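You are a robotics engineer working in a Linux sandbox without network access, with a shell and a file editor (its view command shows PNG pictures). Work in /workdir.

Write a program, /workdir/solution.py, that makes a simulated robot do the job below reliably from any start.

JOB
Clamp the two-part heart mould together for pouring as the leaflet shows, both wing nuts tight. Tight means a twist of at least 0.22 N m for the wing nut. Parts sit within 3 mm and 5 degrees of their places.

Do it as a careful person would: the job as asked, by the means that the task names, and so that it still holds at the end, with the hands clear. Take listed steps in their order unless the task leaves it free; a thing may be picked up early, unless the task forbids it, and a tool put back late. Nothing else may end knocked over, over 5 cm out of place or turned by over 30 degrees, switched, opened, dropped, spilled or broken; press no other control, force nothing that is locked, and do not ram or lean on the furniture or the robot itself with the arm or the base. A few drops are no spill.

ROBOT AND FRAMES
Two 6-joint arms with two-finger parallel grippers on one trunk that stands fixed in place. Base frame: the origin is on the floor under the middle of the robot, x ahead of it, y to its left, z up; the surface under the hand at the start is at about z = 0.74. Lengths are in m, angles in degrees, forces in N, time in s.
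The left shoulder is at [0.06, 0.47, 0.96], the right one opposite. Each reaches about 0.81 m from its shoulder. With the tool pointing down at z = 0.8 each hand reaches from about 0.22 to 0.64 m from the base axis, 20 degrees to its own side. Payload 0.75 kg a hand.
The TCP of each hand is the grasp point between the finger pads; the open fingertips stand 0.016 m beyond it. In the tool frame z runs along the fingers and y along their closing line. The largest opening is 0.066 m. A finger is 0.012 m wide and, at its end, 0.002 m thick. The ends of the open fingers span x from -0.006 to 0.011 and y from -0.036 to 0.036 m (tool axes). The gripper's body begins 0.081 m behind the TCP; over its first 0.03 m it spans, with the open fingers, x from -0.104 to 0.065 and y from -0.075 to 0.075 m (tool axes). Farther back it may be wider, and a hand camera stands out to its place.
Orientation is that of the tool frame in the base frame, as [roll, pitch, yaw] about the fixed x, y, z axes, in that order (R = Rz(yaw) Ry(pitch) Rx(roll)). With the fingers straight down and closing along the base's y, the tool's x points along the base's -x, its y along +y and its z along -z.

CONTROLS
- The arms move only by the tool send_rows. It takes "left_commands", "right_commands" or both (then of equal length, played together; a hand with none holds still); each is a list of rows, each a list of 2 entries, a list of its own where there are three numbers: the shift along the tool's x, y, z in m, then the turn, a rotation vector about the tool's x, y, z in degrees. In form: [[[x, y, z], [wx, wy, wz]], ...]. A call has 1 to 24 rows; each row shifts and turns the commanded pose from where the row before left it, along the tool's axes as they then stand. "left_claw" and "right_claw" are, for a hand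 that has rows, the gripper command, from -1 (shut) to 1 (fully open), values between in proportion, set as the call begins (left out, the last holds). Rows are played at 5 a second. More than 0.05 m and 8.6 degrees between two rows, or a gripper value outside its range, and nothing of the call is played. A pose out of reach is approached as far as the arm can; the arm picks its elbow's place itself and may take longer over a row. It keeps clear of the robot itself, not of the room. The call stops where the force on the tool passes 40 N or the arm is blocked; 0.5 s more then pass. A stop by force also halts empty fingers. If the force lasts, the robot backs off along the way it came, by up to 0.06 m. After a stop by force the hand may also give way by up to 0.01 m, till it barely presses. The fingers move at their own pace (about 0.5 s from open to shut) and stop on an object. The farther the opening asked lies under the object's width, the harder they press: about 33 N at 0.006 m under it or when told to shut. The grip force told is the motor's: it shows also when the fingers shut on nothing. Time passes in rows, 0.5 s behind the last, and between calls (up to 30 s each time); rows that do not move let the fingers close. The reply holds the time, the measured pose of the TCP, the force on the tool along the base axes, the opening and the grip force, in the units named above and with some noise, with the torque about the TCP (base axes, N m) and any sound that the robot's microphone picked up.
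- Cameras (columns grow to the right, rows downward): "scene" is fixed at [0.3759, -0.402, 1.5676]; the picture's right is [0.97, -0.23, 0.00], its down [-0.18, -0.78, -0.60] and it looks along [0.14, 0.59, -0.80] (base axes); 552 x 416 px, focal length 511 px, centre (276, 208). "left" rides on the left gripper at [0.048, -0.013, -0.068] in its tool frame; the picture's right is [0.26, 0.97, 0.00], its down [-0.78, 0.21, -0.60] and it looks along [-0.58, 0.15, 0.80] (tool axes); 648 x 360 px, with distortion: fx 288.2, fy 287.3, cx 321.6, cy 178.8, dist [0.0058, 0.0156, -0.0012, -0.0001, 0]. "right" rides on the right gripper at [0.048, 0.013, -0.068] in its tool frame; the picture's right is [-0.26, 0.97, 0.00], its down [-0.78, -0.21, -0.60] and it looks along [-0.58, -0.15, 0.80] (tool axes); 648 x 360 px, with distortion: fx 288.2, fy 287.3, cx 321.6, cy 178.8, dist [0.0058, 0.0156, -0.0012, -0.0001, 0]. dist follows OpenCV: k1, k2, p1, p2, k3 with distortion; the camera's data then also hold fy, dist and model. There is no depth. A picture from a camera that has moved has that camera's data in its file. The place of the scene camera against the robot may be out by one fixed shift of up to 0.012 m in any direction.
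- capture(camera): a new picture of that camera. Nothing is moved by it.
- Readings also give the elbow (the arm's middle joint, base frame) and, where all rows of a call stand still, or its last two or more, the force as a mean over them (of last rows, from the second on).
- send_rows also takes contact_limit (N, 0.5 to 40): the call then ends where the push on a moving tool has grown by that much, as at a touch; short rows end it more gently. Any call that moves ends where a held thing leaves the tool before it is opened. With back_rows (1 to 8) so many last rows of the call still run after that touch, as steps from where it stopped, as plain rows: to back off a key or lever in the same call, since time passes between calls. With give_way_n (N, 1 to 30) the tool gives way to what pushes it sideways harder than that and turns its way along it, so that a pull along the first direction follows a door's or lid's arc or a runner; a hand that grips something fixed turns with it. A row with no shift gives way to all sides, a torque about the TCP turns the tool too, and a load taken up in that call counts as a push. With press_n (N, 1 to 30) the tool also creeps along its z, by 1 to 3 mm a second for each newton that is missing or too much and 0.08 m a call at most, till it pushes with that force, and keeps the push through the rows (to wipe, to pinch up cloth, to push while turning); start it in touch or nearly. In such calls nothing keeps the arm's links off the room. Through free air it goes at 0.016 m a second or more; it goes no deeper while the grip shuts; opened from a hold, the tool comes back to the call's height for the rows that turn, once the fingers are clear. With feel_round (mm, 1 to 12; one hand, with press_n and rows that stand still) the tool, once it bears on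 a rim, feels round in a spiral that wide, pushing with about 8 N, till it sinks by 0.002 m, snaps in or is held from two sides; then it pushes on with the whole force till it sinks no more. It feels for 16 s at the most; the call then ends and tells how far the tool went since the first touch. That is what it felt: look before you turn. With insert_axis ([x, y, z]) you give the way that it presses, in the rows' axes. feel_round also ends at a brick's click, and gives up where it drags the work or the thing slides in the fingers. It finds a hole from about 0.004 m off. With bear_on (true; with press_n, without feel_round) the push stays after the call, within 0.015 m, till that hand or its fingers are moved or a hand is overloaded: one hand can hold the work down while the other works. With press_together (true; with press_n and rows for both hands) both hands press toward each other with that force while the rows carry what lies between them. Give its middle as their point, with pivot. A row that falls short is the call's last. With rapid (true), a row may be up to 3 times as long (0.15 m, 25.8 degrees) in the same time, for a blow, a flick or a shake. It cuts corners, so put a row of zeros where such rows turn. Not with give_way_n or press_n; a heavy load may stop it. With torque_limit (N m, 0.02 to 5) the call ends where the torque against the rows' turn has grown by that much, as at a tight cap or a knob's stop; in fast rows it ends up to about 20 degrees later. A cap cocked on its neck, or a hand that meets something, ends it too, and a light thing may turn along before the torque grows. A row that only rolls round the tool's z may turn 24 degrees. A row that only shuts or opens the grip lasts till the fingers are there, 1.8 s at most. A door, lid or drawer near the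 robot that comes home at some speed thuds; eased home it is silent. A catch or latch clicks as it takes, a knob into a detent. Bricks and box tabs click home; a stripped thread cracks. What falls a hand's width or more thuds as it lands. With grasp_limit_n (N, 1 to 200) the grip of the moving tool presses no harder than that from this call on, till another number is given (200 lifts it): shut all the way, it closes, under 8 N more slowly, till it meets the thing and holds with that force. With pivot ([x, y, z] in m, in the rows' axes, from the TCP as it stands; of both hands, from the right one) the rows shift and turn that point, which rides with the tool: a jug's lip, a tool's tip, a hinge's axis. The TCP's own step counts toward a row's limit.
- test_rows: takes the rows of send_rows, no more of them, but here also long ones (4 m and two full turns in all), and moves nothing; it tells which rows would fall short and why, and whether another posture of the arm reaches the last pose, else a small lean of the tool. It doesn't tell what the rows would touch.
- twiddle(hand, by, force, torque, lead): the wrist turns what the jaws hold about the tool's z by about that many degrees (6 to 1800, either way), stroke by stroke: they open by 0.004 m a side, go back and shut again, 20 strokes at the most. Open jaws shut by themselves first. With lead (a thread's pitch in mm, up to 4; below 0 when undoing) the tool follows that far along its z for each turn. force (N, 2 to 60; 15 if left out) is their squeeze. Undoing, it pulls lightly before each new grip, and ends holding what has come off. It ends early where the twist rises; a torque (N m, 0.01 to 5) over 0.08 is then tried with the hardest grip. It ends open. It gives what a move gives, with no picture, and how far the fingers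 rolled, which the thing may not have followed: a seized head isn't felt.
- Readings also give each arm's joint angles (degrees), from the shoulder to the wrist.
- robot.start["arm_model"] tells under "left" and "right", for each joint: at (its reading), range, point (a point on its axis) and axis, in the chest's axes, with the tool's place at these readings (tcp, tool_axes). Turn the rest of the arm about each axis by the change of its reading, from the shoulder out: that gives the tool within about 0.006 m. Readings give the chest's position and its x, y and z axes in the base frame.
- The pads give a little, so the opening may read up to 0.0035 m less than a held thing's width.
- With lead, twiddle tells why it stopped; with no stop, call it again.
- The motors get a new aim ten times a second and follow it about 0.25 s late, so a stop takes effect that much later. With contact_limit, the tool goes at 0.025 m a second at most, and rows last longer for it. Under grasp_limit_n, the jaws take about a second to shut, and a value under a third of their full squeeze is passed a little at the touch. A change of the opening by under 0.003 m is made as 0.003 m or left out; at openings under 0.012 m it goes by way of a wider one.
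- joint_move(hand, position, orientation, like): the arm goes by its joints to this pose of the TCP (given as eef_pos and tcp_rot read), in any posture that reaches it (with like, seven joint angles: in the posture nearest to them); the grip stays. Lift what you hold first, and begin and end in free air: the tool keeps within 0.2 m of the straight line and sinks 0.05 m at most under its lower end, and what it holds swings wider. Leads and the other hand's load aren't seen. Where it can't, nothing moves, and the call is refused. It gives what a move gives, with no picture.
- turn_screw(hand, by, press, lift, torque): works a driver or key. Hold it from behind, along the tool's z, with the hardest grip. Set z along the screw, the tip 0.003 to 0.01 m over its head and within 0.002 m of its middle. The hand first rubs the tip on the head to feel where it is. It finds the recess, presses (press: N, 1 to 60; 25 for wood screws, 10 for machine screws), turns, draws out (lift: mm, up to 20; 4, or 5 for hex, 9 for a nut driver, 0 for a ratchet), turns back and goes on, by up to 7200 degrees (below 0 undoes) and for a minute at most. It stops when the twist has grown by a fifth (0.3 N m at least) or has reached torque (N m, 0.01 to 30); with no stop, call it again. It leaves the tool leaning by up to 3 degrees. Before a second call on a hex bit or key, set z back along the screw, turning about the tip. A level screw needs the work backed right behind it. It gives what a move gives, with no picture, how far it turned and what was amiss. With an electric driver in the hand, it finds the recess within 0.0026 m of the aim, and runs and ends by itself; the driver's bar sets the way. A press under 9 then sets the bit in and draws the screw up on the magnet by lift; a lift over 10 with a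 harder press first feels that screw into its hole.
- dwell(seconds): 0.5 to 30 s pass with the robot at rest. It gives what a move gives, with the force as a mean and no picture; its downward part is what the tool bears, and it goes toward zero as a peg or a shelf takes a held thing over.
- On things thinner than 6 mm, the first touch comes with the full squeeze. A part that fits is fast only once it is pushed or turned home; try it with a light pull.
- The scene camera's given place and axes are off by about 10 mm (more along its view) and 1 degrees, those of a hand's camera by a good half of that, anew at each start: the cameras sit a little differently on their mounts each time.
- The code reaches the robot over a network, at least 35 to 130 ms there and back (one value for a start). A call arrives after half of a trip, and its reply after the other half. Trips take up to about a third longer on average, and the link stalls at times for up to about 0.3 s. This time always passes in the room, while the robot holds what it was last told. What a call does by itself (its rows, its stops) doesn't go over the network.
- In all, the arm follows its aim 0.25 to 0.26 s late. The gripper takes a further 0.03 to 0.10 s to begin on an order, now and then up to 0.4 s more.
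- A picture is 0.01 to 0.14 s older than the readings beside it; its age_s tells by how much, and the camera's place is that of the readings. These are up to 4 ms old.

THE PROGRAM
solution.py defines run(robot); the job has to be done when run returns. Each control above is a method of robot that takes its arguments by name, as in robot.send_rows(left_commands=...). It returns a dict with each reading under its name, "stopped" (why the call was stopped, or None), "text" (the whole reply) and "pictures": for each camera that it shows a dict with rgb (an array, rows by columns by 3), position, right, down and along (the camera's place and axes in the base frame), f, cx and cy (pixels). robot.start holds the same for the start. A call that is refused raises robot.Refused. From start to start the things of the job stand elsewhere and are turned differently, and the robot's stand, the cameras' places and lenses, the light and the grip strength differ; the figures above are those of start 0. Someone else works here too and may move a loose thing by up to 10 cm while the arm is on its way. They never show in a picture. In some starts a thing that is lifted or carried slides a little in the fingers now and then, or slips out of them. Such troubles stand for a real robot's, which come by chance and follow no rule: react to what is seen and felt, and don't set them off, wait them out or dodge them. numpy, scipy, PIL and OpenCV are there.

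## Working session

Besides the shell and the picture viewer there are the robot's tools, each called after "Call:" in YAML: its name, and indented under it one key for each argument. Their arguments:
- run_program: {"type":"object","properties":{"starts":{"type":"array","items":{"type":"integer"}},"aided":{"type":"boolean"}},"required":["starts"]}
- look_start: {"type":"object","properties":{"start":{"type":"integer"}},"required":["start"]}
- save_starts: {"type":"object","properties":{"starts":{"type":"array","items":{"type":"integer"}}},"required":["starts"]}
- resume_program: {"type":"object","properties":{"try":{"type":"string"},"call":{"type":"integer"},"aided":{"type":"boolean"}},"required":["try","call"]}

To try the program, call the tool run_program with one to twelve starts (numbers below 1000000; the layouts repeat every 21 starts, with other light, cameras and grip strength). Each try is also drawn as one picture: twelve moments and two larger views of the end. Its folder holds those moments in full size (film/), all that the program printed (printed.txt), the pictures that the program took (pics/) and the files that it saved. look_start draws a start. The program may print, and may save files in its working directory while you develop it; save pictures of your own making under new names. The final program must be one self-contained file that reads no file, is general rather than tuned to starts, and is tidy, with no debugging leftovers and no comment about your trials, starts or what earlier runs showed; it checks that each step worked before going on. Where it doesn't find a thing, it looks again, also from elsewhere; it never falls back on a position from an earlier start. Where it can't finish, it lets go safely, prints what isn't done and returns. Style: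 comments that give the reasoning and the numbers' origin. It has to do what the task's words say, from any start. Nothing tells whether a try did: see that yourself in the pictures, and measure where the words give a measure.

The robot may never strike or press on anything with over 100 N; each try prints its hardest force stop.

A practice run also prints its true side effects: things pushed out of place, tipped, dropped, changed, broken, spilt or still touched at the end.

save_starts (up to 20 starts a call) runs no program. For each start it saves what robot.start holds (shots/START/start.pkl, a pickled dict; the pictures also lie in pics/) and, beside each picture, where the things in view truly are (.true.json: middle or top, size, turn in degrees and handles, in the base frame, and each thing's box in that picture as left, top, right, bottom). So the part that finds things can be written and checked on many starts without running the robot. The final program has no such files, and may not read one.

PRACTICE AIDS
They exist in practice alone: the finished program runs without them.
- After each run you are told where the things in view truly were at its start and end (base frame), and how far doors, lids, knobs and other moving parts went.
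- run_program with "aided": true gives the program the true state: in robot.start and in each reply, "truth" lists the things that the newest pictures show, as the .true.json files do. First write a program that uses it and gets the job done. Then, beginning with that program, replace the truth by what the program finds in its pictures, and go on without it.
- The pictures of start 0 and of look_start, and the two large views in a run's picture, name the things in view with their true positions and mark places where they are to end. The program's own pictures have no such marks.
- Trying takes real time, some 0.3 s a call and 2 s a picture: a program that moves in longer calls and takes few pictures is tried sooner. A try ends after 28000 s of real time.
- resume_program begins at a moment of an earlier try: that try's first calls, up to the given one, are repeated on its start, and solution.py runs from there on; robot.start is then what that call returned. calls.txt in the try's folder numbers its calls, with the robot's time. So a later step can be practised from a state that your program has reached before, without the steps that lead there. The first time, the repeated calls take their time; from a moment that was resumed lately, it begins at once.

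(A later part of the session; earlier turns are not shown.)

```bash
cd /workdir/dev; cat src/c_vision.py
```

```text
# ---------------------------------------------------------------- pictures

def soft(x, width):
    """0 well under zero, 1 well over it."""
    return np.clip(0.5 + x / (2 * width), 0, 1)


class Picture:
    """A hand camera's picture without its distortion, with a map of each colour in it."""

    def __init__(self, data, table_colour):
        self.f, self.centre = np.array([data["f"], data["fy"]]), np.array([data["cx"], data["cy"]])
        K = np.array([[self.f[0], 0, self.centre[0]], [0, self.f[1], self.centre[1]], [0, 0, 1]])
        self.size = data["rgb"].shape[1::-1]
        maps = cv2.initUndistortRectifyMap(K, np.array(data["dist"], float), None, K, self.size, cv2.CV_32FC1)
        rgb = cv2.remap(data["rgb"].astype(np.float32), *maps, cv2.INTER_CUBIC, borderMode=cv2.BORDER_REPLICATE)
        self.rgb = cv2.GaussianBlur(rgb, (0, 0), 0.6)
        self.clear = np.ones(rgb.shape[:2], np.float32)  # 0 where the fingers are
        self.up, self.cache = np.array([data[axis][2] for axis in ("right", "down", "along")]), {}
        # Log ratios to green don't change with shade. The teal table is the reference that takes
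        # the light's and the camera's cast out of them.
        smooth = np.maximum(cv2.GaussianBlur(rgb, (0, 0), 0.8), 0) + 4
        red, blue = np.log(smooth[..., 0] / smooth[..., 1]), np.log(smooth[..., 2] / smooth[..., 1])
        bright = smooth.max(2)
        teal = (red < -0.2) & (blue < 0.12) & (blue > -0.25) & (bright > 55)
        if table_colour is None or teal.mean() > 0.3:
            table_colour = [np.median(m[teal]) for m in (red, blue, bright)] if teal.any() else [-0.38, 0, 140]
        self.table_colour = table_colour
        red, blue, bright = red - table_colour[0] - 0.33, blue - table_colour[1], bright / table_colour[2]
        warm = soft(red + 0.02, 0.08) * soft(-blue - 0.16, 0.06) * soft(-blue - 0.4 * red, 0.08)
        glare = np.clip(bright - 1.15, 0, 0.5)  # colours pale where a channel saturates
        is_blue = soft(-red - 0.15, 0.05) * soft(blue - 0.11 + 0.2 * glare, 0.04)
        self.colours = {
            "table": soft(-red - 0.17, 0.06) * soft(blue + 0.3, 0.06) * (1 - is_blue),
            "grey": soft(red + 0.18, 0.06) * soft(0.17 - red, 0.06) * soft(0.16 - np.abs(blue + 0.03), 0.06) * soft(bright - 0.4, 0.12),
            "pink": soft(red - 0.14, 0.08) * soft(blue + 0.25 * red, 0.08),
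            "blue": is_blue,
            "tan": warm * soft(0.27 - red, 0.07),
            "brown": warm * soft(red - 0.18, 0.06) * soft(blue + 0.65, 0.12),
            "brass": soft(red + 0.05, 0.1) * soft(-blue - 0.5, 0.15),
            "orange": soft(red - 0.3 + 0.3 * glare, 0.12) * soft(-blue - 0.42 + 0.4 * glare, 0.15),
            "dark": soft(0.6 - bright, 0.2) * soft(red + 0.25, 0.08)}

    def project(self, points):
        return points[..., :2] / np.maximum(points[..., 2:], 1e-3) * self.f + self.centre

    def sample(self, image, pixels):
        """The image's values at an array of pixels; zero outside the picture."""
        flat = np.clip(pixels, -99, 9999).astype(np.float32).reshape(-1, 2)
        rows = np.resize(flat, (len(flat) // 512 + 1, 512, 2))
        values = cv2.remap(image, rows, None, cv2.INTER_LINEAR)
        return values.reshape(-1, *image.shape[2:])[:len(flat)].reshape(pixels.shape[:-1] + image.shape[2:])

    def paint(self, image, points, value):
        """Fill the outline of a convex piece, given in the camera's frame."""
        pixels = np.clip(self.project(points), -5000, 5000).astype(np.float32)
        cv2.fillConvexPoly(image, np.round(cv2.convexHull(pixels) * 8).astype(np.int32), value, shift=3)

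    def hide_fingers(self, tool, opening):
        self.clear[:] = 1
        for piece, side in itertools.product((FINGER_TIP + FINGER_ROOT, FINGER_SHELF), (-1, 1)):
            self.paint(self.clear, apply(tool, finger(piece, side, opening) * MM), 0)
        self.clear, self.cache = cv2.erode(self.clear, np.ones((7, 7)), borderValue=0), {}

    def keep_only(self, colour):
        self.colours, self.cache = {colour: self.colours[colour]}, {}

    def blurred(self, colour, blur):
        if (colour, blur) not in self.cache:
            image = self.clear if colour is None else self.colours[colour] * self.clear
            self.cache[colour, blur] = cv2.GaussianBlur(image, (0, 0), 0.6 * blur)
        return self.cache[colour, blur]


def crossed(faces, points, eye, beyond=False):
    """Whether the line of sight to each point (or on past it) runs through a convex piece."""
    way = eye - points
    length = np.linalg.norm(way, axis=1, keepdims=True)
    rate = way / length @ faces[:, :3].T * (-1 if beyond else 1)
    room = -(points @ faces[:, :3].T + faces[:, 3] + 0.3 * MM)
    t = room / np.where(np.abs(rate) < 1e-9, 1e-9, rate)
    return np.where(rate < 0, t, 0).max(1).clip(0) < np.minimum(np.where(rate > 0, t, 1).min(1), length[:, 0])


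def bright_edges(a, b, left, right, eye, up):
    """The edges round those faces of a polished piece that mirror the room rather than the table."""
    view = eye - (a + b) / 2
    view /= np.linalg.norm(view, axis=1, keepdims=True)
    facing = [(normal * view).sum(1) for normal in (left, right)]
    rising = [2 * f * (normal @ up) - view @ up for f, normal in zip(facing, (left, right))]  # the mirrored line of sight
    dull = (facing[1] <= 0) | (rising[1] < 0) & ((left * right).sum(1) < 0.8)
    use = (facing[0] > 0) & (rising[0] > 0) & dull
    return (a[use], b[use]) if use.any() else (a[:1], b[:1])


def contour(shape, pose, picture, others=(), count=220):
    """Points on the edges that a shape shows at a pose in the camera's frame.

    Gives the points (shape's frame), their outward normals in the picture, the kinds of edge and
    which of them are in view. `others` are the (shape, pose) that may stand in front.
    """
    eye = inv(pose)[:3, 3]
    paths = [(V[:-1], V[1:], kind, -1) for V, kind, steep in shape.lines if eye[2] - V[0, 2] >= steep * np.linalg.norm(eye - V.mean(0))]
    for k, (V, kind) in enumerate(shape.pieces):
        if kind == MIRROR:
            paths.append((*bright_edges(*shape.creases[k], eye, picture.up @ pose[:3, :3]), OUTLINE, k))
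        elif kind is not None:
            hull = cv2.convexHull(picture.project(apply(pose, V)).astype(np.float32), returnPoints=False).ravel()
            paths.append((V[hull], V[np.roll(hull, 1)], kind, k))
    a, b = (np.vstack([path[end] for path in paths]) for end in (0, 1))
    kinds, owners = (np.repeat([path[column] for path in paths], [len(path[0]) for path in paths]) for column in (2, 3))
    length = np.linalg.norm(b - a, axis=1) + 1e-9
    total = np.cumsum(length)
    step = max(total[-1] / count, 2 * pose[2, 3] / picture.f[0])  # no closer than two pixels
    at = np.arange(step / 2, total[-1], step)
    i = np.searchsorted(total, at)
    tangents = (b - a)[i] / length[i, None]
    points, kinds, owners = b[i] - (total[i] - at)[:, None] * tangents, kinds[i], owners[i]
    own = np.ones(len(points), bool)
    for k, faces in enumerate(shape.faces):
        inner = crossed(faces, points, eye) | (crossed(faces, points, eye, beyond=True) & (kinds == OUTLINE))
        own &= ~inner | (owners == k) | (kinds == HOLE)
    points, tangents, kinds = points[own], tangents[own], kinds[own]
    seen = apply(pose, points)
    pixels = picture.project(seen)
    along = picture.project(apply(pose, points + 1e-4 * tangents)) - pixels
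    along /= np.linalg.norm(along, axis=1, keepdims=True) + 1e-12
    visible = (picture.sample(picture.clear, pixels) > 0.99) & (seen[:, 2] > 0.02)
    for other, T in others:
        for faces in other.faces if visible.any() else ():
            visible[visible] = ~crossed(faces, apply(inv(T), seen[visible]), inv(T)[:3, 3])
    return points, np.c_[-along[:, 1], along[:, 0]], kinds, visible


def find_edges(picture, colour, pixels, normals, kinds, reach):
    """Offset along each normal of the best edge of its kind within reach, and whether there is one.

    The colour maps choose the edge; the plain gradient places it, as blur doesn't bias that.
    """
    t = np.arange(-round(2 * reach) - 6, round(2 * reach) + 7) / 2
    line = pixels[:, None] + t[:, None] * normals[:, None]
    side = np.c_[-normals[:, 1], normals[:, 0]][:, None]
    rgb = sum(picture.sample(picture.rgb, line + k * side) for k in (-1, 0, 1)) / 3
    own = picture.sample(picture.colours[colour], line)
    gradient = np.linalg.norm(rgb[:, 6:-4] - rgb[:, 4:-6], axis=2)
    inner, outer = own[:, 2:-10], own[:, 10:-2]
    darker = (rgb[:, 3:-9] - rgb[:, 9:-3]).sum(2) / (rgb[:, 3:-9].sum(2) + 30)
    kinds = kinds[:, None]
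    fits = np.select([kinds == OUTLINE, kinds == HOLE], [inner - outer, inner * np.minimum(4 * darker, 1)], 1.0)
    strength = gradient[:, 1:-1]
    peak = (strength >= gradient[:, :-2]) & (strength > gradient[:, 2:]) & (strength > 7) & (fits > 0.2)
    score = np.where(peak, fits * np.sqrt(strength) * np.exp(-0.7 * (t[6:-6] / reach) ** 2), 0)
    rows, best = np.arange(len(pixels)), score.argmax(1)
    before, at, after = (gradient[rows, best + k] for k in range(3))
    between = 0.25 * (before - after) / np.minimum(before - 2 * at + after, -1e-6)
    found = score[rows, best] > 0
    return np.where(found, t[6:-6][best] + between, 0), found


def nudged(pose, v):
    """The pose shifted and turned about its own origin, in the axes of its parent."""
    R = Rotation.from_rotvec(v[..., 3:]).as_matrix()
    out = np.tile(pose, v.shape[:-1] + (1, 1))
    out[..., :3, :3], out[..., :3, 3] = R @ pose[:3, :3], pose[:3, 3] + v[..., :3]
    return out


def difference(pose, start):
    return np.r_[pose[:3, 3] - start[:3, 3], Rotation.from_matrix(pose[:3, :3] @ start[:3, :3].T).as_rotvec()]


class Sighting:
    """A shape's pose in a picture, fitted to its edges under a prior (expected, spread)."""

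    def __init__(self, picture, shape, expected, spread, others=(), start=None, reaches=(3, 2)):
        self.pose = expected if start is None else start
        self.count = self.hits = self.support = self.in_view = self.surprise = 0
        for reach in reaches:
            points, normals, kinds, visible = contour(shape, self.pose, picture, others)
            if visible.sum() < 8:
                self.count = self.hits = self.support = 0
                return
            points, normals, kinds = points[visible], normals[visible], kinds[visible]
            pixels = picture.project(apply(self.pose, points))
            offset, found = find_edges(picture, shape.colour, pixels, normals, kinds, reach)
            edges = pixels + offset[:, None] * normals
            scale, swell = max(0.3 * reach, 0.5), 0.0
            for _ in range(4):
                seen = apply(self.pose, points)
                error = ((edges - picture.project(seen)) * normals).sum(1)
                slope = normals * picture.f / seen[:, 2:]
                slope = np.c_[slope, -(slope * seen[:, :2]).sum(1) / seen[:, 2]]
                J = np.c_[slope, np.cross(seen - self.pose[:3, 3], slope)]
                # Neighbouring edge points err together, so each counts as if it were good to a pixel.
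                weight = found / (1 + ((error - swell) / scale) ** 2) / max(1, scale**2)
                # Glare or shadow swells all edges alike, by some 0.25 px. That must not pass for depth.
                total, mean = weight.sum() + 0.25**-2, weight @ J
                self.information = J.T @ (J * weight[:, None]) - np.outer(mean, mean) / total
                self.pull = J.T @ (weight * error) - mean * (weight @ error) / total
                off = difference(self.pose, expected)
                goal = spread @ np.linalg.solve(np.eye(6) + self.information @ spread, self.pull + self.information @ off)
                self.pose, self.pull = nudged(expected, goal), self.pull - self.information @ (goal - off)
                error = error - J @ (goal - off)
                swell = weight @ error / total
        match = found * np.exp(-0.5 * ((error - swell) / 0.8) ** 2)
        self.count, self.hits, self.in_view = len(match), match.sum(), visible.mean()
        self.support = self.hits / self.count
        self.surprise = goal @ self.pull
        self.marks = pixels, match  #D

    def trusted(self):
        return self.support > 0.45 and self.hits > 14 and self.surprise < 30


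def outline_scores(picture, shape, poses, blur, others=(), against=None):
    """For poses near the first: the share of its outline that has the right colours on both sides."""
    points, normals, kinds, visible = contour(shape, poses[0], picture, others, count=70)
    use = (kinds == OUTLINE) & (visible if against is None else True)
    if use.sum() < 4:
        return np.zeros(len(poses))
    pixels, across = picture.project(apply(poses, points[use])), normals[use] * 1.3 * blur
    own = picture.blurred(shape.colour, blur)
    outside = picture.sample(picture.blurred(against, blur), pixels + across)
    if against is None:
        outside -= picture.sample(own, pixels + across)
    return (picture.sample(own, pixels - across) * outside).mean(1)
```

```bash
cd /workdir/dev; cat src/d_world.py
```

```text
# ---------------------------------------------------------------- what is known of the world

def spread(mm, degrees):
    """Variances of a shift and a turn, from their deviations (one or three numbers each)."""
    return np.r_[np.broadcast_to(mm, 3) * MM, rad(np.broadcast_to(degrees, 3))] ** 2


def kind_of(name):
    return name.split()[0]


def shape_of(name):
    return SHAPES[kind_of(name)]


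def resting(kind, tilt, height=0.0):
    """A part tilted about its x, with its middle over the origin and its lowest point at a height."""
    shape, T = SHAPES[kind], turn(0, rad(tilt))
    return shift(0, -(T[1, :3] @ shape.middle), height - apply(T, shape.corners)[:, 2].min()) @ T


# The ways in which a part can lie: as it is used, on its side, or upside down.
RESTS = {kind: [resting(kind, tilt) for tilt in tilts] for kind, tilts in dict(
    base=[0], pink=[0], blue=[0], bar=[0], block=[0], pin=[0, 90], nut=[90, 0, 117, 180], funnel=[0, 65, 180]).items()}
AREA = dict(base=17500e-6, pink=6600e-6, blue=6600e-6, bar=8200e-6, block=7500e-6, pin=160e-6, nut=350e-6, funnel=1800e-6)  # from above
ROUND, SOFT = ("pin", "funnel"), ("pink", "blue")
PINS, NUTS = ("pin 1", "pin 2"), ("nut 1", "nut 2")
THINGS = ("base", "pink", "blue", "bar", "block", "funnel") + PINS + NUTS + ("rest",)
WORK_AREA = np.array([[0.16, -0.52], [0.80, 0.60]])
CELL, MAP_CORNER, MAP_SIZE = 0.002, np.array([0.0, -0.7]), (480, 700)  # maps of the table: rows along x, columns along y
PADS = np.array([3.2, 0, 11]) * MM  # where a held part sits in the tool's frame

# The readings are off by a constant of each joint, a misplaced shoulder and a misplaced camera.
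# What those don't explain (SLACK) changes as the arm moves. All are deviations measured over many postures.
JOINT_ERROR = rad([0.5, 0.3, 0.35, 1.8, 1.5, 2.5]) ** 2
SHOULDER_ERROR, MOUNT_ERROR, SLACK = spread([4, 3, 2], 0.3), spread(6, 0.45), spread(0.35, 0.13)
ON_TABLE, SHOVED = spread([40, 40, 0.2], [0.15, 0.15, 15]), spread([6, 6, 0.3], [0.3, 0.3, 7])
SLIPPED, ASKEW, SCREWED = spread([3, 0.2, 3], [0.5, 7, 0.5]), spread(3, 5), spread([0, 0, 0.35], [0, 0, 6])
# How well the pads fix a thing, in the tool's axes. Round edges fix it less well than flat sides.
GRIPPED = {None: spread([0.4, 0.15, 0.4], [0.3, 1, 0.2]), "pin": spread([0.4, 0.1, 0.4], [0.5, 2.5, 0.5]),
           "nut": spread([0.8, 0.6, 0.8], [4, 5, 4]), "funnel": spread([1, 0.2, 0.6], [1, 2.5, 1])}


class World:
    """One Kalman filter over the errors of both arms and the poses of all things.

    Each node has a pose in its parent's frame (the table, a hand or another thing) and six errors.
    A sighting of a known thing thus also corrects the arm that carries the camera.
    """

    def __init__(self, shoulders, mounts):
        names = [f"{hand}{part}" for hand in HANDS for part in (" shoulder", " joints", "", " camera")] + list(THINGS)
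        self.slot = {name: slice(6 * k, 6 * k + 6) for k, name in enumerate(names)}
        self.P = np.zeros((6 * len(names),) * 2)
        self.parent, self.pose = {}, {}
        self.q, self.offsets = {h: np.zeros(6) for h in HANDS}, {h: np.zeros(6) for h in HANDS}
        self.opening, self.table_colour = dict.fromkeys(HANDS, 0.066), dict.fromkeys(HANDS)
        self.calibrated = []
        self.watched = None  # the thing being worked on, which is likelier than the others to have moved
        self.doubted = []  # (kind, place) of look-alikes that a closer look has ruled out
        self.misses, self.last = dict.fromkeys(THINGS, 0), {}  # pictures that lacked a thing; where a lost one was
        self.views, self.bare, self.clutter = [], np.zeros(MAP_SIZE, bool), np.zeros(MAP_SIZE, np.float32)
        for hand in HANDS:
            self.put(hand + " shoulder", None, shoulders[hand], SHOULDER_ERROR)
            self.put(hand + " joints", hand + " shoulder", np.eye(4), JOINT_ERROR)
            self.put(hand, hand + " joints", np.eye(4), SLACK)
            self.put(hand + " camera", hand, mounts[hand], MOUNT_ERROR)
        for pin, x in zip(PINS, (-45, -5)):  # they stand in two holes of the block
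            self.put(pin, "block", shift(x * MM, 0, 8 * MM), spread([0.3, 0.3, 0.2], 1))

    def put(self, name, parent, pose, variances):
        self.parent[name], self.pose[name] = parent, pose
        self.P[self.slot[name]] = self.P[:, self.slot[name]] = 0
        self.loosen(name, variances)

    def disturbance(self, name, variances):
        """Covariance of a shift and a turn. A held thing turns about the pads, and a lying nut rolls as it turns."""
        A, variances = np.eye(6), variances * np.ones(6)
        if name in THINGS and self.parent[name] in HANDS:
            A[:3, 3:] = np.cross(np.eye(3), self.pose[name][:3, 3] - PADS).T
        roll = np.r_[0, 0, 0, self.pose[name][:2, 2], 0] * (name in NUTS and self.parent[name] is None)
        return A * variances @ A.T + 4 * variances[5] * np.outer(roll, roll)

    def loosen(self, name, variances):
        self.P[self.slot[name], self.slot[name]] += self.disturbance(name, variances)

    def forget(self, name):
        """What sits on a forgotten thing comes back with it."""
        self.last[name], self.misses[name] = self.where(name), 0
        del self.parent[name], self.pose[name]

    def knows(self, name):
        return name is None or name in self.pose and self.knows(self.parent[name])

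    def things(self):
        return [name for name in THINGS if self.knows(name)]

    def held(self, hand):
        return next((name for name in THINGS if self.parent.get(name) == hand), None)

    def shape(self, name):
        """The silicone halves give in a grip, down to 0.4 mm more than the opening reads."""
        if name in SOFT and self.parent[name] in HANDS:
            return shape_of(name).squeezed(np.clip(self.opening[self.parent[name]] + 0.4 * MM, 0.053, 0.056))
        return shape_of(name)

    def locate(self, name):
        """Pose in the base frame, and how the errors move it (as a twist about the frame's origin)."""
        if name is None:
            return np.eye(4), np.zeros((6, len(self.P)))
        T, J = self.locate(self.parent[name])
        if name.endswith("joints"):
            hand = name.split()[0]
            q = self.q[hand] + self.offsets[hand]
            tool, shoulder = T @ forward(q), T[:3, 3]
            arm = T @ turn(2, q[0])
            elbow, wrist = arm @ turn(1, q[1] + KNEE) @ shift(z=UPPER), tool @ shift(z=-HAND) @ turn(2, -q[5])
            axes = np.array([arm[:3, 2], arm[:3, 1], arm[:3, 1], (arm @ turn(1, q[1] + q[2]))[:3, 2], wrist[:3, 1], wrist[:3, 2]])
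            J[:, self.slot[name]] = np.c_[np.cross([shoulder, shoulder, elbow[:3, 3]] + [wrist[:3, 3]] * 3, axes), axes].T
            return tool, J
        R, T = T[:3, :3], T @ self.pose[name]
        J[:, self.slot[name]] = np.block([[R, np.cross(T[:3, 3], R.T).T], [np.zeros((3, 3)), R]])
        return T, J

    def where(self, name):
        return self.locate(name)[0]

    def relative(self, viewer, name):
        """A node's pose in another's frame, and how the errors nudge it."""
        (A, JA), (B, JB) = self.locate(viewer), self.locate(name)
        J = JB - JA
        return inv(A) @ B, np.vstack([A[:3, :3].T @ (J[:3] + np.cross(J[3:].T, B[:3, 3]).T), A[:3, :3].T @ J[3:]])

    def attach(self, name, parent):
        """Let a thing move with another parent from now on, where it is."""
        pose, J = self.relative(parent, name)
        F = np.eye(len(self.P))
        F[self.slot[name]] = J
        self.P, self.parent[name], self.pose[name] = F @ self.P @ F.T, parent, pose

    def clamp(self, name, hand):
        """The shut pads have centred a thing between them and turned it flush with them. A nut's wing tips stick as they are."""
        self.attach(name, hand)
        R = self.pose[name][:3, :3]
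        across = {"nut": np.eye(3)[1], **dict.fromkeys(ROUND, [0, 1, 0] - R[1, 2] * R[:, 2])}.get(kind_of(name), R[:, 1])
        axis = np.cross(across / np.linalg.norm(across), [0, np.sign(across[1]), 0])
        flush = twist(np.r_[PADS, axis / np.sinc(np.arcsin(np.linalg.norm(axis)) / np.pi)]) @ shift(*-PADS) @ self.pose[name]
        flush[1, 3] = 0
        index = np.arange(len(self.P))[self.slot[name]][[1, 3, 5]]
        self.pose[name], self.P[index], self.P[:, index] = flush, 0, 0
        self.loosen(name, GRIPPED.get(kind_of(name), GRIPPED[None]))

    def moved(self, hand, q):
        keep, slot = np.exp(-np.linalg.norm(q - self.q[hand]) / 0.4), self.slot[hand]
        self.q[hand], self.pose[hand] = q, twist(untwist(self.pose[hand]) * keep)
        self.P[slot] *= keep
        self.P[:, slot] *= keep
        self.loosen(hand, SLACK * (1 - keep**2))

    def joints_for(self, hand, tool):
        """The joint readings at which the tool truly has these poses, and the wrist's reach there."""
        q, reach = inverse(inv(self.pose[hand + " shoulder"]) @ tool @ inv(self.pose[hand]))
        return q - self.offsets[hand], reach

    def tool_at(self, hand, q):
        return self.pose[hand + " shoulder"] @ forward(q + self.offsets[hand]) @ self.pose[hand]

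    def fuse(self, camera, name, sighting, floor):
        """Iterated Kalman update. `floor` is the error of a sighting that no number of edges averages out."""
        soften = np.linalg.inv(np.eye(6) + sighting.information @ floor)
        information, pull = soften @ sighting.information, soften @ sighting.pull
        poses, offsets, x = dict(self.pose), dict(self.offsets), np.zeros(len(self.P))
        for _ in range(3):
            pose, J = self.relative(camera, name)
            gain = self.P @ J.T @ np.linalg.inv(np.eye(6) + information @ J @ self.P @ J.T)
            x = gain @ (pull + information @ (difference(sighting.pose, pose) + J @ x))
            self.pose = {n: nudged(T, x[self.slot[n]]) for n, T in poses.items()}
            self.offsets = {h: offsets[h] + x[self.slot[h + " joints"]] for h in HANDS}
        self.P -= gain @ information @ J @ self.P
        self.P = (self.P + self.P.T) / 2

    # ------------------------------------------------------------ looking

    def see(self, hand, data, survey=False):
        """Update everything that a picture shows and search it for what is missing. Gives the names of what it shows."""
        picture, camera = Picture(data, self.table_colour[hand]), hand + " camera"
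        self.table_colour[hand] = picture.table_colour
        self.picture, picture.sightings = picture, {}  #D
        if not self.held(hand):
            self.calibrate(picture, hand)
        picture.hide_fingers(inv(self.pose[camera]), self.opening[hand])
        shown = [name for name in self.things() if shape_of(name).colour and self.knows(name) and self.follow(picture, camera, name)]
        shown += [name for name in THINGS[:-1] if name not in self.pose and self.discover(picture, camera, name)]
        if survey:
            self.views.append((hand, self.q[hand], picture))
            picture.keep_only("table")
        return shown

    def chart(self):
        """Map the unknown things: wherever the survey's pictures show neither bare table nor a known thing."""
        in_view = np.zeros(MAP_SIZE, bool)
        for hand, q, picture in self.views:
            eye, bare = inv(self.tool_at(hand, q) @ self.pose[hand + " camera"]), (picture.colours["table"] > 0.5).astype(np.uint8)
            known = np.zeros_like(bare)
            for name in self.things():
                for V, _ in shape_of(name).pieces:
                    picture.paint(known, apply(eye @ self.where(name), V), 1)
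            cells = np.moveaxis(np.indices(MAP_SIZE), 0, -1) * CELL + MAP_CORNER
            points = apply(eye, np.dstack([cells, np.full(MAP_SIZE, TABLE)]))
            pixels = picture.project(points)
            seen = (picture.sample(picture.clear, pixels) > 0.99) & (points[..., 2] > 0)
            self.bare |= seen & (picture.sample(bare | cv2.dilate(known, np.ones((7, 7))), pixels) > 0)
            in_view |= seen
        # Specks of paint are no obstacle. The rest is taken as 40 mm high at its edge, and as steep as the leaflet.
        taken = cv2.morphologyEx((~self.bare).astype(np.uint8), cv2.MORPH_OPEN, np.ones((5, 5)))
        inside = cv2.distanceTransform(taken, cv2.DIST_L2, 5) * CELL
        in_view[:round((WORK_AREA[0, 0] + 0.06) / CELL)] = False  # the robot's own low stand
        self.clutter = (taken * np.minimum(0.04 + 1.8 * inside * in_view, 0.28)).astype(np.float32)

    def sight(self, picture, camera, name, shape, extra=0.0):
        """The best fit of a node within what is known of its pose, widened by `extra` variances of its own."""
        expected, J = self.relative(camera, name)
        own, pixel = J[:, self.slot[name]], np.linalg.norm(expected[:3, 3]) / picture.f[0]
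        floor = np.diag(spread(0.2 * pixel / MM, 0.12))
        doubt = J @ self.P @ J.T + own @ self.disturbance(name, extra) @ own.T + floor
        others = self.neighbours(camera, name) if name in THINGS else ()
        root = np.linalg.cholesky(doubt)
        blur = (np.linalg.norm(root[:3]) + shape.radius * np.linalg.norm(root[3:])) / pixel / 3
        start, rng = expected, np.random.default_rng(0)
        while blur > 0.8:  # narrow the search down, from blurred colour maps to sharp ones
            tries = nudged(start, np.vstack([np.zeros(6), rng.normal(size=(500, 6)) @ root.T]))
            start = tries[outline_scores(picture, shape, tries, np.clip(round(blur), 1, 6), others).argmax()]
            root, blur = root / 3, blur / 3
        sighting = Sighting(picture, shape, expected, doubt, others, start)
        sighting.floor = floor
        return sighting

    def neighbours(self, camera, name):
        """The things that may hide a part of this one."""
        eye, out = inv(self.where(camera)), []
        middle = apply(eye @ self.where(name), shape_of(name).middle[None])[0]
        for other in self.things():
            if other != name and shape_of(other).colour:
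                T = eye @ self.where(other)
                centre = apply(T, shape_of(other).middle[None])[0]
                nearest = middle * np.clip(centre @ middle / (middle @ middle), 0, 1)
                if np.linalg.norm(centre - nearest) < shape_of(name).radius + shape_of(other).radius:
                    out.append((self.shape(other), T))
        return out

    def calibrate(self, picture, hand):
        """The fingers in the picture tell where the camera sits on the hand."""
        case = hand, round(self.opening[hand], 2)
        if self.calibrated.count(case) >= 3:  # more pictures at one opening would tell nothing new
            return
        sighting = self.sight(picture, hand + " camera", hand, finger_edges(self.opening[hand]))
        if sighting.support > 0.7 and sighting.surprise < 40:
            self.calibrated.append(case)
            self.fuse(hand + " camera", hand, sighting, sighting.floor)

    def follow(self, picture, camera, name):
        shape, parent, watched = self.shape(name), self.parent[name], name == self.watched
        middle = apply(self.relative(camera, name)[0], shape.middle[None])[0]
        margin = (shape.radius + 0.02) / max(middle[2], 0.01) * picture.f
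        if middle[2] < 0.03 or (np.abs(picture.project(middle) - picture.centre) > picture.centre + margin).any():
            return False
        sighting = other = self.sight(picture, camera, name, shape)
        if sighting.support < (0.9 if watched else 0.6) or sighting.surprise > 30:
            # Beside the place where it is expected, try one that a push or a slip may have left it in.
            upset = SLIPPED if parent in HANDS else ASKEW if parent else SHOVED
            other = self.sight(picture, camera, name, shape, upset)
            better = other.hits > (1.12 if watched else 1.4) * sighting.hits + 6 or sighting.surprise > 30
            if better and other.trusted() and (watched or other.support > 0.75 and other.in_view > 0.5):
                sighting = other
                self.loosen(name, upset)
                note("  upset", name)  #D
        picture.sightings[name] = sighting  #D
        if sighting.trusted():
            if watched or sighting.support > 0.6:
                self.fuse(camera, name, sighting, sighting.floor)
            self.misses[name] = 0
        elif parent is None and sighting.count > 30 and sighting.in_view > 0.35 and max(sighting.support, other.support) < 0.3:
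            self.misses[name] += 1
            if self.misses[name] == 2:
                self.forget(name)
        return sighting.trusted()

    def discover(self, picture, camera, name):
        """Try every way of lying on the table at each unexplained patch of the thing's colour."""
        kind, shape, eye = kind_of(name), shape_of(name), self.where(camera)
        mask = (picture.colours[shape.colour] * picture.clear > 0.5).astype(np.uint8)
        for other in self.things():
            for V, _ in shape_of(other).pieces if shape_of(other).colour else ():
                picture.paint(mask, apply(inv(eye) @ self.where(other), V), 0)
        _, _, stats, centres = cv2.connectedComponentsWithStats(cv2.morphologyEx(mask, cv2.MORPH_CLOSE, np.ones((3, 3))))
        guesses = []
        for area, centre in zip(stats[1:, cv2.CC_STAT_AREA], centres[1:]):
            ray = eye[:3, :3] @ np.r_[(centre - picture.centre) / picture.f, 1]
            if ray[2] > -0.3:
                continue
            for rest in [raised(rest, 12 * MM * (kind == "bar")) for rest in RESTS[kind]]:  # the bar has a stand
                depth = (TABLE + apply(rest, shape.middle[None])[0, 2] - eye[2, 3]) / ray[2]
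                place, pixel = (eye[:3, 3] + depth * ray)[:2], depth / picture.f[0]
                if (not 0.3 < area * pixel**2 / AREA[kind] < 2.5 or (place < WORK_AREA[0]).any() or (place > WORK_AREA[1]).any()
                        or any(k == kind and np.linalg.norm(place - p) < 0.02 for k, p in self.doubted)):
                    continue
                blur = np.clip(round(shape.radius / pixel / 14), 1, 6)
                grid = np.array(list(itertools.product([0, -1, 1, -2, 2, -3, 3], repeat=2))) * 1.3 * blur * pixel
                upright = rest[2, 2] ** 2 > 0.99
                yaws = [0] if upright and kind in ROUND else np.arange(0, 180 if upright else 360, 7.5 if upright else 15)
                for yaw in yaws:
                    poses = on_table(*(place + grid).T, rad(yaw)) @ rest
                    scores = outline_scores(picture, shape, inv(eye) @ poses, blur, against="table")
                    guesses.append((scores.max(), poses[scores.argmax()]))
        guesses = [pose for score, pose in sorted(guesses, key=lambda g: -g[0])[:4] if score > 0.25]
        if kind == "block":  # only its hole tells its ends apart
            guesses = [pose @ end for pose in guesses[:2] for end in (np.eye(4), HALF_TURN)]
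        fits, last = [], self.last.get(name)
        # A bar that has been moved may lie on its stand, beside it or half on it.
        unsure = spread([0, 0, 8], [4, 3, 0]) * (kind == "bar" and last is not None)
        for pose in guesses:
            if kind == "base" and last is not None and pose[:3, 0] @ last[:3, 0] < 0:
                pose = pose @ HALF_TURN
            self.put(name, None, pose, ON_TABLE / [64, 64, 1, 1, 1, 9] + unsure)
            fits.append((self.sight(picture, camera, name, shape), pose))
            del self.parent[name], self.pose[name]
        sighting, pose = max(fits, key=lambda fit: fit[0].support * fit[0].in_view, default=(None, None))
        if not (sighting and sighting.trusted() and sighting.support > (0.8 if kind == "block" else 0.6) and sighting.in_view > 0.7):
            return False
        self.put(name, None, pose, ON_TABLE + unsure)
        self.fuse(camera, name, sighting, sighting.floor)
        picture.sightings[name] = sighting  #D
        if kind == "bar" and last is None:
            self.put("rest", name, shift(z=-12 * MM), spread(0.1, 0.1))
            self.attach("rest", None)
        return True
```

```bash
cd /workdir/dev; cat src/e_plan.py
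```

```text
# ---------------------------------------------------------------- room for the hand

WIDEST = 0.066


def finger_points(opening):
    """Points all over both fingers, in the tool's frame."""
    points = []
    for z in (16.5, 11, 5, -2, -10, -19, -29, -40, -52, -65):
        back, front = np.interp(z, [-60, -39.5, 16.5], [-28, -22, -1.8]), np.interp(z, [-50, -24.5, 16.5], [22, 16.3, 8.2])
        outer = np.interp(z, [-70, -24.5, 16.5], [42, 19.7, 2])
        points.append(grid(np.linspace(back, front, 3), np.linspace(0, outer, 2 if z > -15 else 3), [z]))
    return np.vstack([finger(np.vstack(points), side, opening) for side in (-1, 1)]) * MM


# The gripper's rail, the box on one side of it, the camera on the other, and the wrist.
BODY = np.vstack([grid([-28, 0, 28], np.linspace(-75, 75, 8), [-78]),
                  grid([-104, -84, -64, -44], [-24, 0, 24], [-81]), grid([-104], [-24, 0, 24], [-105, -130]),
                  grid([40, 64], [-28, -10, 10, 28], [-56]), grid([66], [-28, 0, 28], [-80, -105]),
                  grid([-45, 0, 45], [-45, 0, 45], [-140, -200])]) * MM


class Relief:
    """Height map of all that stands on the table, but for one thing and what the hands hold."""

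    def __init__(self, world, without=None):
        heights = world.clutter.copy()
        for name in world.things():
            if name != without and world.parent[name] not in HANDS:
                for V, _ in shape_of(name).pieces:
                    points, mask = apply(world.where(name), V), np.zeros(MAP_SIZE, np.float32)
                    cells = np.round((points[:, :2] - MAP_CORNER) / CELL).astype(np.int32)[:, ::-1]
                    cv2.fillConvexPoly(mask, cv2.convexHull(cells), points[:, 2].max() - TABLE)
                    heights = np.maximum(heights, mask)
        # Widened, so that nothing slips between the points that stand for the hand.
        self.near, self.wide = (TABLE + cv2.dilate(heights, cv2.getStructuringElement(cv2.MORPH_ELLIPSE, (k, k))) for k in (5, 15))

    @staticmethod
    def above(heights, poses, points):
        """How far the lowest of the points stays over the map, for each pose."""
        points = apply(poses, points)
        i, j = (np.clip(((points[..., k] - MAP_CORNER[k]) / CELL + 0.5).astype(int), 0, MAP_SIZE[k] - 1) for k in (0, 1))
        return (points[..., 2] - heights[i, j]).min(-1)

    def gap(self, tools, opening):
        """Room under a hand at work: the fingers may come close, the body keeps 8 mm more."""
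        return np.minimum(self.above(self.near, tools, finger_points(opening)), self.above(self.wide, tools, BODY) - 0.008)

    def gap_in_passing(self, tools, opening, load):
        return self.above(self.wide, tools, np.vstack([finger_points(opening), BODY, load]))


def bulk(kind):
    """Points on the box round a part, no more than 15 mm apart."""
    low, high = SHAPES[kind].corners.min(0), SHAPES[kind].corners.max(0)
    return grid(*[np.linspace(a, b, int((b - a) / 0.015) + 2) for a, b in zip(low, high)])


def strain(world, hand, tools):
    """Cost of the arm's posture; infinite where it is out of reach or near a joint's end.

    Close to full stretch the tool's height wanders by millimetres, and with the wrist nearly
    straight its first and last joints swing wildly.
    """
    q, reach = world.joints_for(hand, tools)
    _, shoulder, elbow, roll, bend, spin = np.moveaxis(deg(q), -1, 0)
    possible = ((reach < 0.597) & (shoulder < 66) & (elbow < 155) & (np.abs(roll) < 105)
                & (bend > 14) & (bend < 121) & (np.abs(spin) < 167))
    excess = [(reach - 0.54) / 0.025, np.abs(roll) / 70, (35 - bend) / 15, (bend - 105) / 15, (np.abs(spin) - 150) / 15]
    return np.where(possible, sum(np.maximum(x, 0) ** 2 for x in excess), np.inf)


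def lean(tools):
    return deg(np.arccos(np.clip(-tools[..., 2, 2], -1, 1)))


def effort(world, relief, hand, tools, opening):
    """Cost of working at these tool poses, with the ways in and out: straight up, and back along the fingers."""
    cost = strain(world, hand, tools) + (lean(tools) / 28) ** 2
    for away in (lambda T: raised(T, 0.04), lambda T: T @ shift(z=-0.05)):
        ok = np.isfinite(cost)
        cost[ok] += 0.2 * strain(world, hand, away(tools[ok]))
    for back in (0, 0.015, 0.03):
        for part in np.array_split(np.flatnonzero(np.isfinite(cost)), len(cost) // 5000 + 1):
            cost[part] += np.where(relief.gap(tools[part] @ shift(z=-back), opening) < -0.2 * MM, np.inf, 0)
    return cost


# ---------------------------------------------------------------- grasps

def grasp(point, angle, depth, flip):
    """Tool pose in a part's frame, closing along its y, with `point` `depth` mm behind the fingertips.

    The tool leans `angle` degrees from the part's z, and `flip` chooses the camera's side.
    """
    return shift(*np.array(point) * MM) @ turn(1, np.pi + rad(angle)) @ turn(2, np.pi * flip) @ shift(-PADS[0], 0, (depth - 16.5) * MM)


def flat_grasps(lowest, offsets=(0,)):
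    """Across a slab's width, the lower corner of the fingertips `lowest` mm over its underside."""
    return [(grasp((x, 0, lowest + 5 * abs(np.sin(rad(a)))), a, 0, 0), abs(x) / 25)
            for x in offsets for a in range(-50, 51, 5)]


def askew(point, swivel, cant, angle):
    """A grasp that is turned by `swivel` about the vertical and tipped by `cant` toward one finger.

    The lower corner of the higher fingertip is level with `point`.
    """
    drop = 5 * abs(np.sin(rad(angle))) - 30 * abs(np.sin(rad(cant)))
    return shift(*np.array(point) * MM) @ shift(z=drop * MM) @ turn(2, rad(swivel)) @ turn(0, rad(cant)) @ grasp((0, 0, 0), angle, 0, 0)


def rough_flat_grasps(offsets, heights, swivels):
    return [(askew((x, 0, z), swivel, cant, angle), (swivel / 14) ** 2 + (cant / 8) ** 2 + (x / offsets[-1]) ** 2 + (z - heights[0]) / 8)
            for x, z, swivel, cant, angle in grid(np.r_[offsets, -np.array(offsets[1:])], heights, np.r_[swivels, -np.array(swivels[1:])],
                                                  [0, -6, 6, -12, 12], [0, -15, 15, -30, 30, -36, 36, -40, 40, -44, 44, -48, 48])]


class Grip:
    """How a kind of part is taken: the opening before, the width read when it is held, and the grasps with their costs.

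    Rough grasps are off centre or askew. They reach farther, but only serve to fetch a part nearer.
    """

    def __init__(self, opening, width, symmetries, grasps, rough=()):
        self.opening, self.width, self.symmetries = opening, width, np.array(symmetries)
        self.grasps, self.costs = (np.array(column) for column in zip(*grasps))
        self.rough, self.rough_costs = (np.array(column) for column in zip(*(rough or grasps)))


EITHER_WAY, SPINS = [np.eye(4), HALF_TURN], turn(2, rad(np.arange(0, 360, 10)))
GRIPS = {
    # The fingertips stay over the fence, over the pink half and over the blue half, which is wider than the bar.
    "pink": Grip(WIDEST, (0.051, 0.057), EITHER_WAY, flat_grasps(7), rough_flat_grasps([0, 15, 30], [4, 9, 14], [0, 7, 14, 20])),
    "blue": Grip(WIDEST, (0.051, 0.057), EITHER_WAY, flat_grasps(6), rough_flat_grasps([0, 15, 30], [4, 8.5, 13], [0, 7, 14, 20])),
    "bar": Grip(0.058, (0.040, 0.045), EITHER_WAY, flat_grasps(1.8, (0, -20, 20, -40, 40)),
                rough_flat_grasps([0, 30, 55, 76], [-1, 1.8, 3.5], [0, 10, 20, 28])),
    # A standing pin is taken near its top. A lying one leaves room only for the very tips.
    "pin": Grip(0.024, (0.003, 0.0065), [*SPINS, *(SPINS @ shift(z=34 * MM) @ turn(0, np.pi))],
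                [(grasp((0, 0, 28.5), a, 5.5, f), 0) for a in range(0, 56, 5) for f in (0, 1)]
                + [(grasp((-2.4, 0, 25), a, -5 * np.cos(rad(a)) / np.sin(rad(a)), f), 2) for a in (50, 55, 60, 90) for f in (0, 1)]),
    # A nut is taken by its wing tips, from any side: that lets it be stood up.
    "nut": Grip(0.054, (0.0345, 0.040), EITHER_WAY,
                [(turn(2, np.pi / 2) @ grasp((0, 0, 15), a, d, f), c) for a in range(0, 181, 5) for f in (0, 1) for d, c in [(5.5, 0), (4, 1)]],
                [(turn(0, -np.pi / 2) @ askew((0, -z, -6.9), 90 + side * swivel, 0, angle), cost) for side in (-1, 1) for angle in range(-45, 46, 5)
                 for swivel, z, cost in [(12, 14, 0.5), (24, 13, 2), (66, 9, 3), (78, 8, 1.5), (90, 8, 1)]]),
    "funnel": Grip(WIDEST, (0.044, 0.050), SPINS, [(grasp((0, 0, 45), a, 8, f), 0) for a in range(0, 66, 5) for f in (0, 1)])}

# How a part may be set down on the way: (tilt when let go, tilt it comes to rest in, cost of the detour).
# A nut let go up to some 45 degrees off upright falls onto its foot, which spares the hand that much lean.
DETOURS = dict(pink=[(0, 0, 3)], blue=[(0, 0, 3)], bar=[(0, 0, 4)], pin=[(0, 0, 7), (90, 90, 6)],
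               nut=[(0, 0, 3), (18, 0, 3.3), (33, 0, 4.5), (90, 90, 4), (117, 117, 6)], funnel=[(0, 0, 6), (65, 65, 8)])


class Route:
    """The cheapest way to get a thing to a goal pose, with either hand and as many new grips as it takes."""

    def __init__(self, world, name, goal):
        self.world, self.name, self.kind, self.grip = world, name, kind_of(name), GRIPS[kind_of(name)]
        self.lead_to(goal)
        self.origin, self.tries = world.where(name), 0
        self.rough, self.opening, grasps = False, self.grip.opening, self.grip.grasps
        taking = self.costs(self.pose())[0] + np.tile(self.grip.costs, 2)
        total = direct = taking + self.at_goal()
        if total.min() > 4.5:  # below that no detour can be cheaper
            total = taking + self.with_detours()
        if total.min() > 14:
            fetching = self.costs(self.pose(), grasps=self.grip.rough, opening=WIDEST)[0] + np.tile(self.grip.rough_costs, 2)
            fetching += 5 + min([onward.min() for *_, onward in self.stops], default=np.inf)
            if fetching.min() < total.min():
                total, grasps, self.rough, self.opening = fetching, self.grip.rough, True, WIDEST
        self.cost, self.hand, self.grasp = total.min(), HANDS[total.argmin() // len(grasps)], grasps[total.argmin() % len(grasps)]
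        self.direct = self.cost >= direct.min()

    def pose(self):
        """The pose that grasps refer to. A lying nut that has rolled onto one wing is taken as if it lay level."""
        T = self.world.where(self.name)
        if self.kind == "nut" and abs(T[2, 2]) < 0.8:
            return T @ turn(2, -np.arctan(T[2, 0] / T[2, 1]))
        return T

    def lead_to(self, goal):
        self.goals = goal @ (SPINS[:18] if self.kind == "nut" else np.eye(4)[None])  # a nut fits at any turn
        self.relief, self.stops = Relief(self.world, self.name), []

    def at_goal(self):
        """Lean counts twice where the part has to fit."""
        return self.costs(np.eye(4), self.goals).min(0) + np.tile((lean(self.grip.grasps) / 25) ** 2, 2)

    def costs(self, pose, spots=np.eye(4)[None], grasps=None, hands=HANDS, opening=None):
        """Cost of each hand and grasp (columns) at the thing in a pose, carried over to each spot (rows)."""
        grasps, opening = self.grip.grasps if grasps is None else grasps, opening or self.grip.opening
        tools = pose @ self.grip.symmetries[:, None] @ grasps
        turns, which = np.nonzero(lean(tools) < 58)
        lowest = apply(spots[0] @ tools[turns, which], np.vstack([finger_points(opening), BODY]))[..., 2].min(-1)
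        turns, which = turns[lowest > TABLE - 0.2 * MM], which[lowest > TABLE - 0.2 * MM]
        tools = (spots[:, None] @ tools[turns, which]).reshape(-1, 4, 4)
        out = np.full((len(hands), len(grasps), len(spots)), np.inf)
        for h, hand in enumerate(hands):
            np.minimum.at(out[h], which, effort(self.world, self.relief, hand, tools, opening).reshape(len(spots), -1).T)
        return out.reshape(-1, len(spots)).T

    def with_detours(self):
        """Cost to the goal from each hand and grasp, by value iteration over the free spots of the table."""
        tables = []
        for dropped, rested, cost in DETOURS[self.kind]:
            yaws = [0] if rested == 0 and self.kind in ROUND else np.arange(0, 360 if dropped else 180, 20)
            step = 0.03 if self.kind == "bar" else 0.045  # there are few places for the long bar
            x, y, yaw = grid(np.arange(0.24, 0.58, step), np.arange(-0.405, 0.41, step), rad(yaws)).T
            spots, put, get = on_table(x, y, yaw), resting(self.kind, dropped), resting(self.kind, rested)
            points = apply(get, bulk(self.kind))
            spots = spots[self.relief.above(self.relief.wide, spots, points * [1.05, 1.15, 0]) > -MM]
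            if len(spots):
                taking = self.costs(get, spots)
                tables.append((spots, put, get, taking if dropped == rested else self.costs(put, spots), taking, cost))
        ahead = direct = self.at_goal()
        for _ in range(4):
            self.stops = [(spots, put, get, cost + (taking + np.tile(self.grip.costs, 2) + ahead).min(1))
                          for spots, put, get, _, taking, cost in tables]
            ahead = np.min([direct] + [(table[3] + stop[3][:, None]).min(0) for table, stop in zip(tables, self.stops)], 0)
        return ahead

    def best_turn(self, poses, grasp):
        """Of all poses that look like these, the one that suits the hand best with this grasp, and its cost."""
        poses = (poses[..., None, :, :] @ self.grip.symmetries).reshape(-1, 4, 4)
        costs = effort(self.world, self.relief, self.hand, poses @ grasp, self.opening)
        return poses[costs.argmin()], costs.min()

    def destination(self, aside):
        """Where to take the thing as it now sits in the hand: (pose, pose it will come to rest in, or None at the goal)."""
        held, here = inv(self.world.pose[self.name]), self.world.where(self.name)[:2, 3]
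        pose, cost = self.best_turn(self.goals, held)
        cost += np.inf if self.rough or aside else (lean(held) / 25) ** 2
        if not self.stops and cost > 12:
            self.with_detours()
        options = [(cost, pose, None)]
        for spots, put, get, onward in self.stops:
            # Where the fingertips stand out under the part, it is let go that much over the table.
            over = MM - min(0, apply(put @ self.grip.symmetries @ held, finger_points(self.opening))[..., 2].min(1).max())
            if over < 0.014:
                costs = self.costs(raised(put, over), spots, held[None], [self.hand], self.opening)[:, 0] + onward + (over / 0.004) ** 2
                k = (costs + np.linalg.norm(spots[:, :2, 3] - here, axis=1)).argmin()
                pose = self.best_turn(raised(spots[k] @ put, over), held)[0]
                options.append((costs[k], raised(pose, -MM), spots[k] @ get @ inv(raised(spots[k] @ put, over)) @ pose))
        cost, pose, rest = min(options, key=lambda option: option[0])
        return (pose, rest) if np.isfinite(cost) else (self.origin, self.origin)
```

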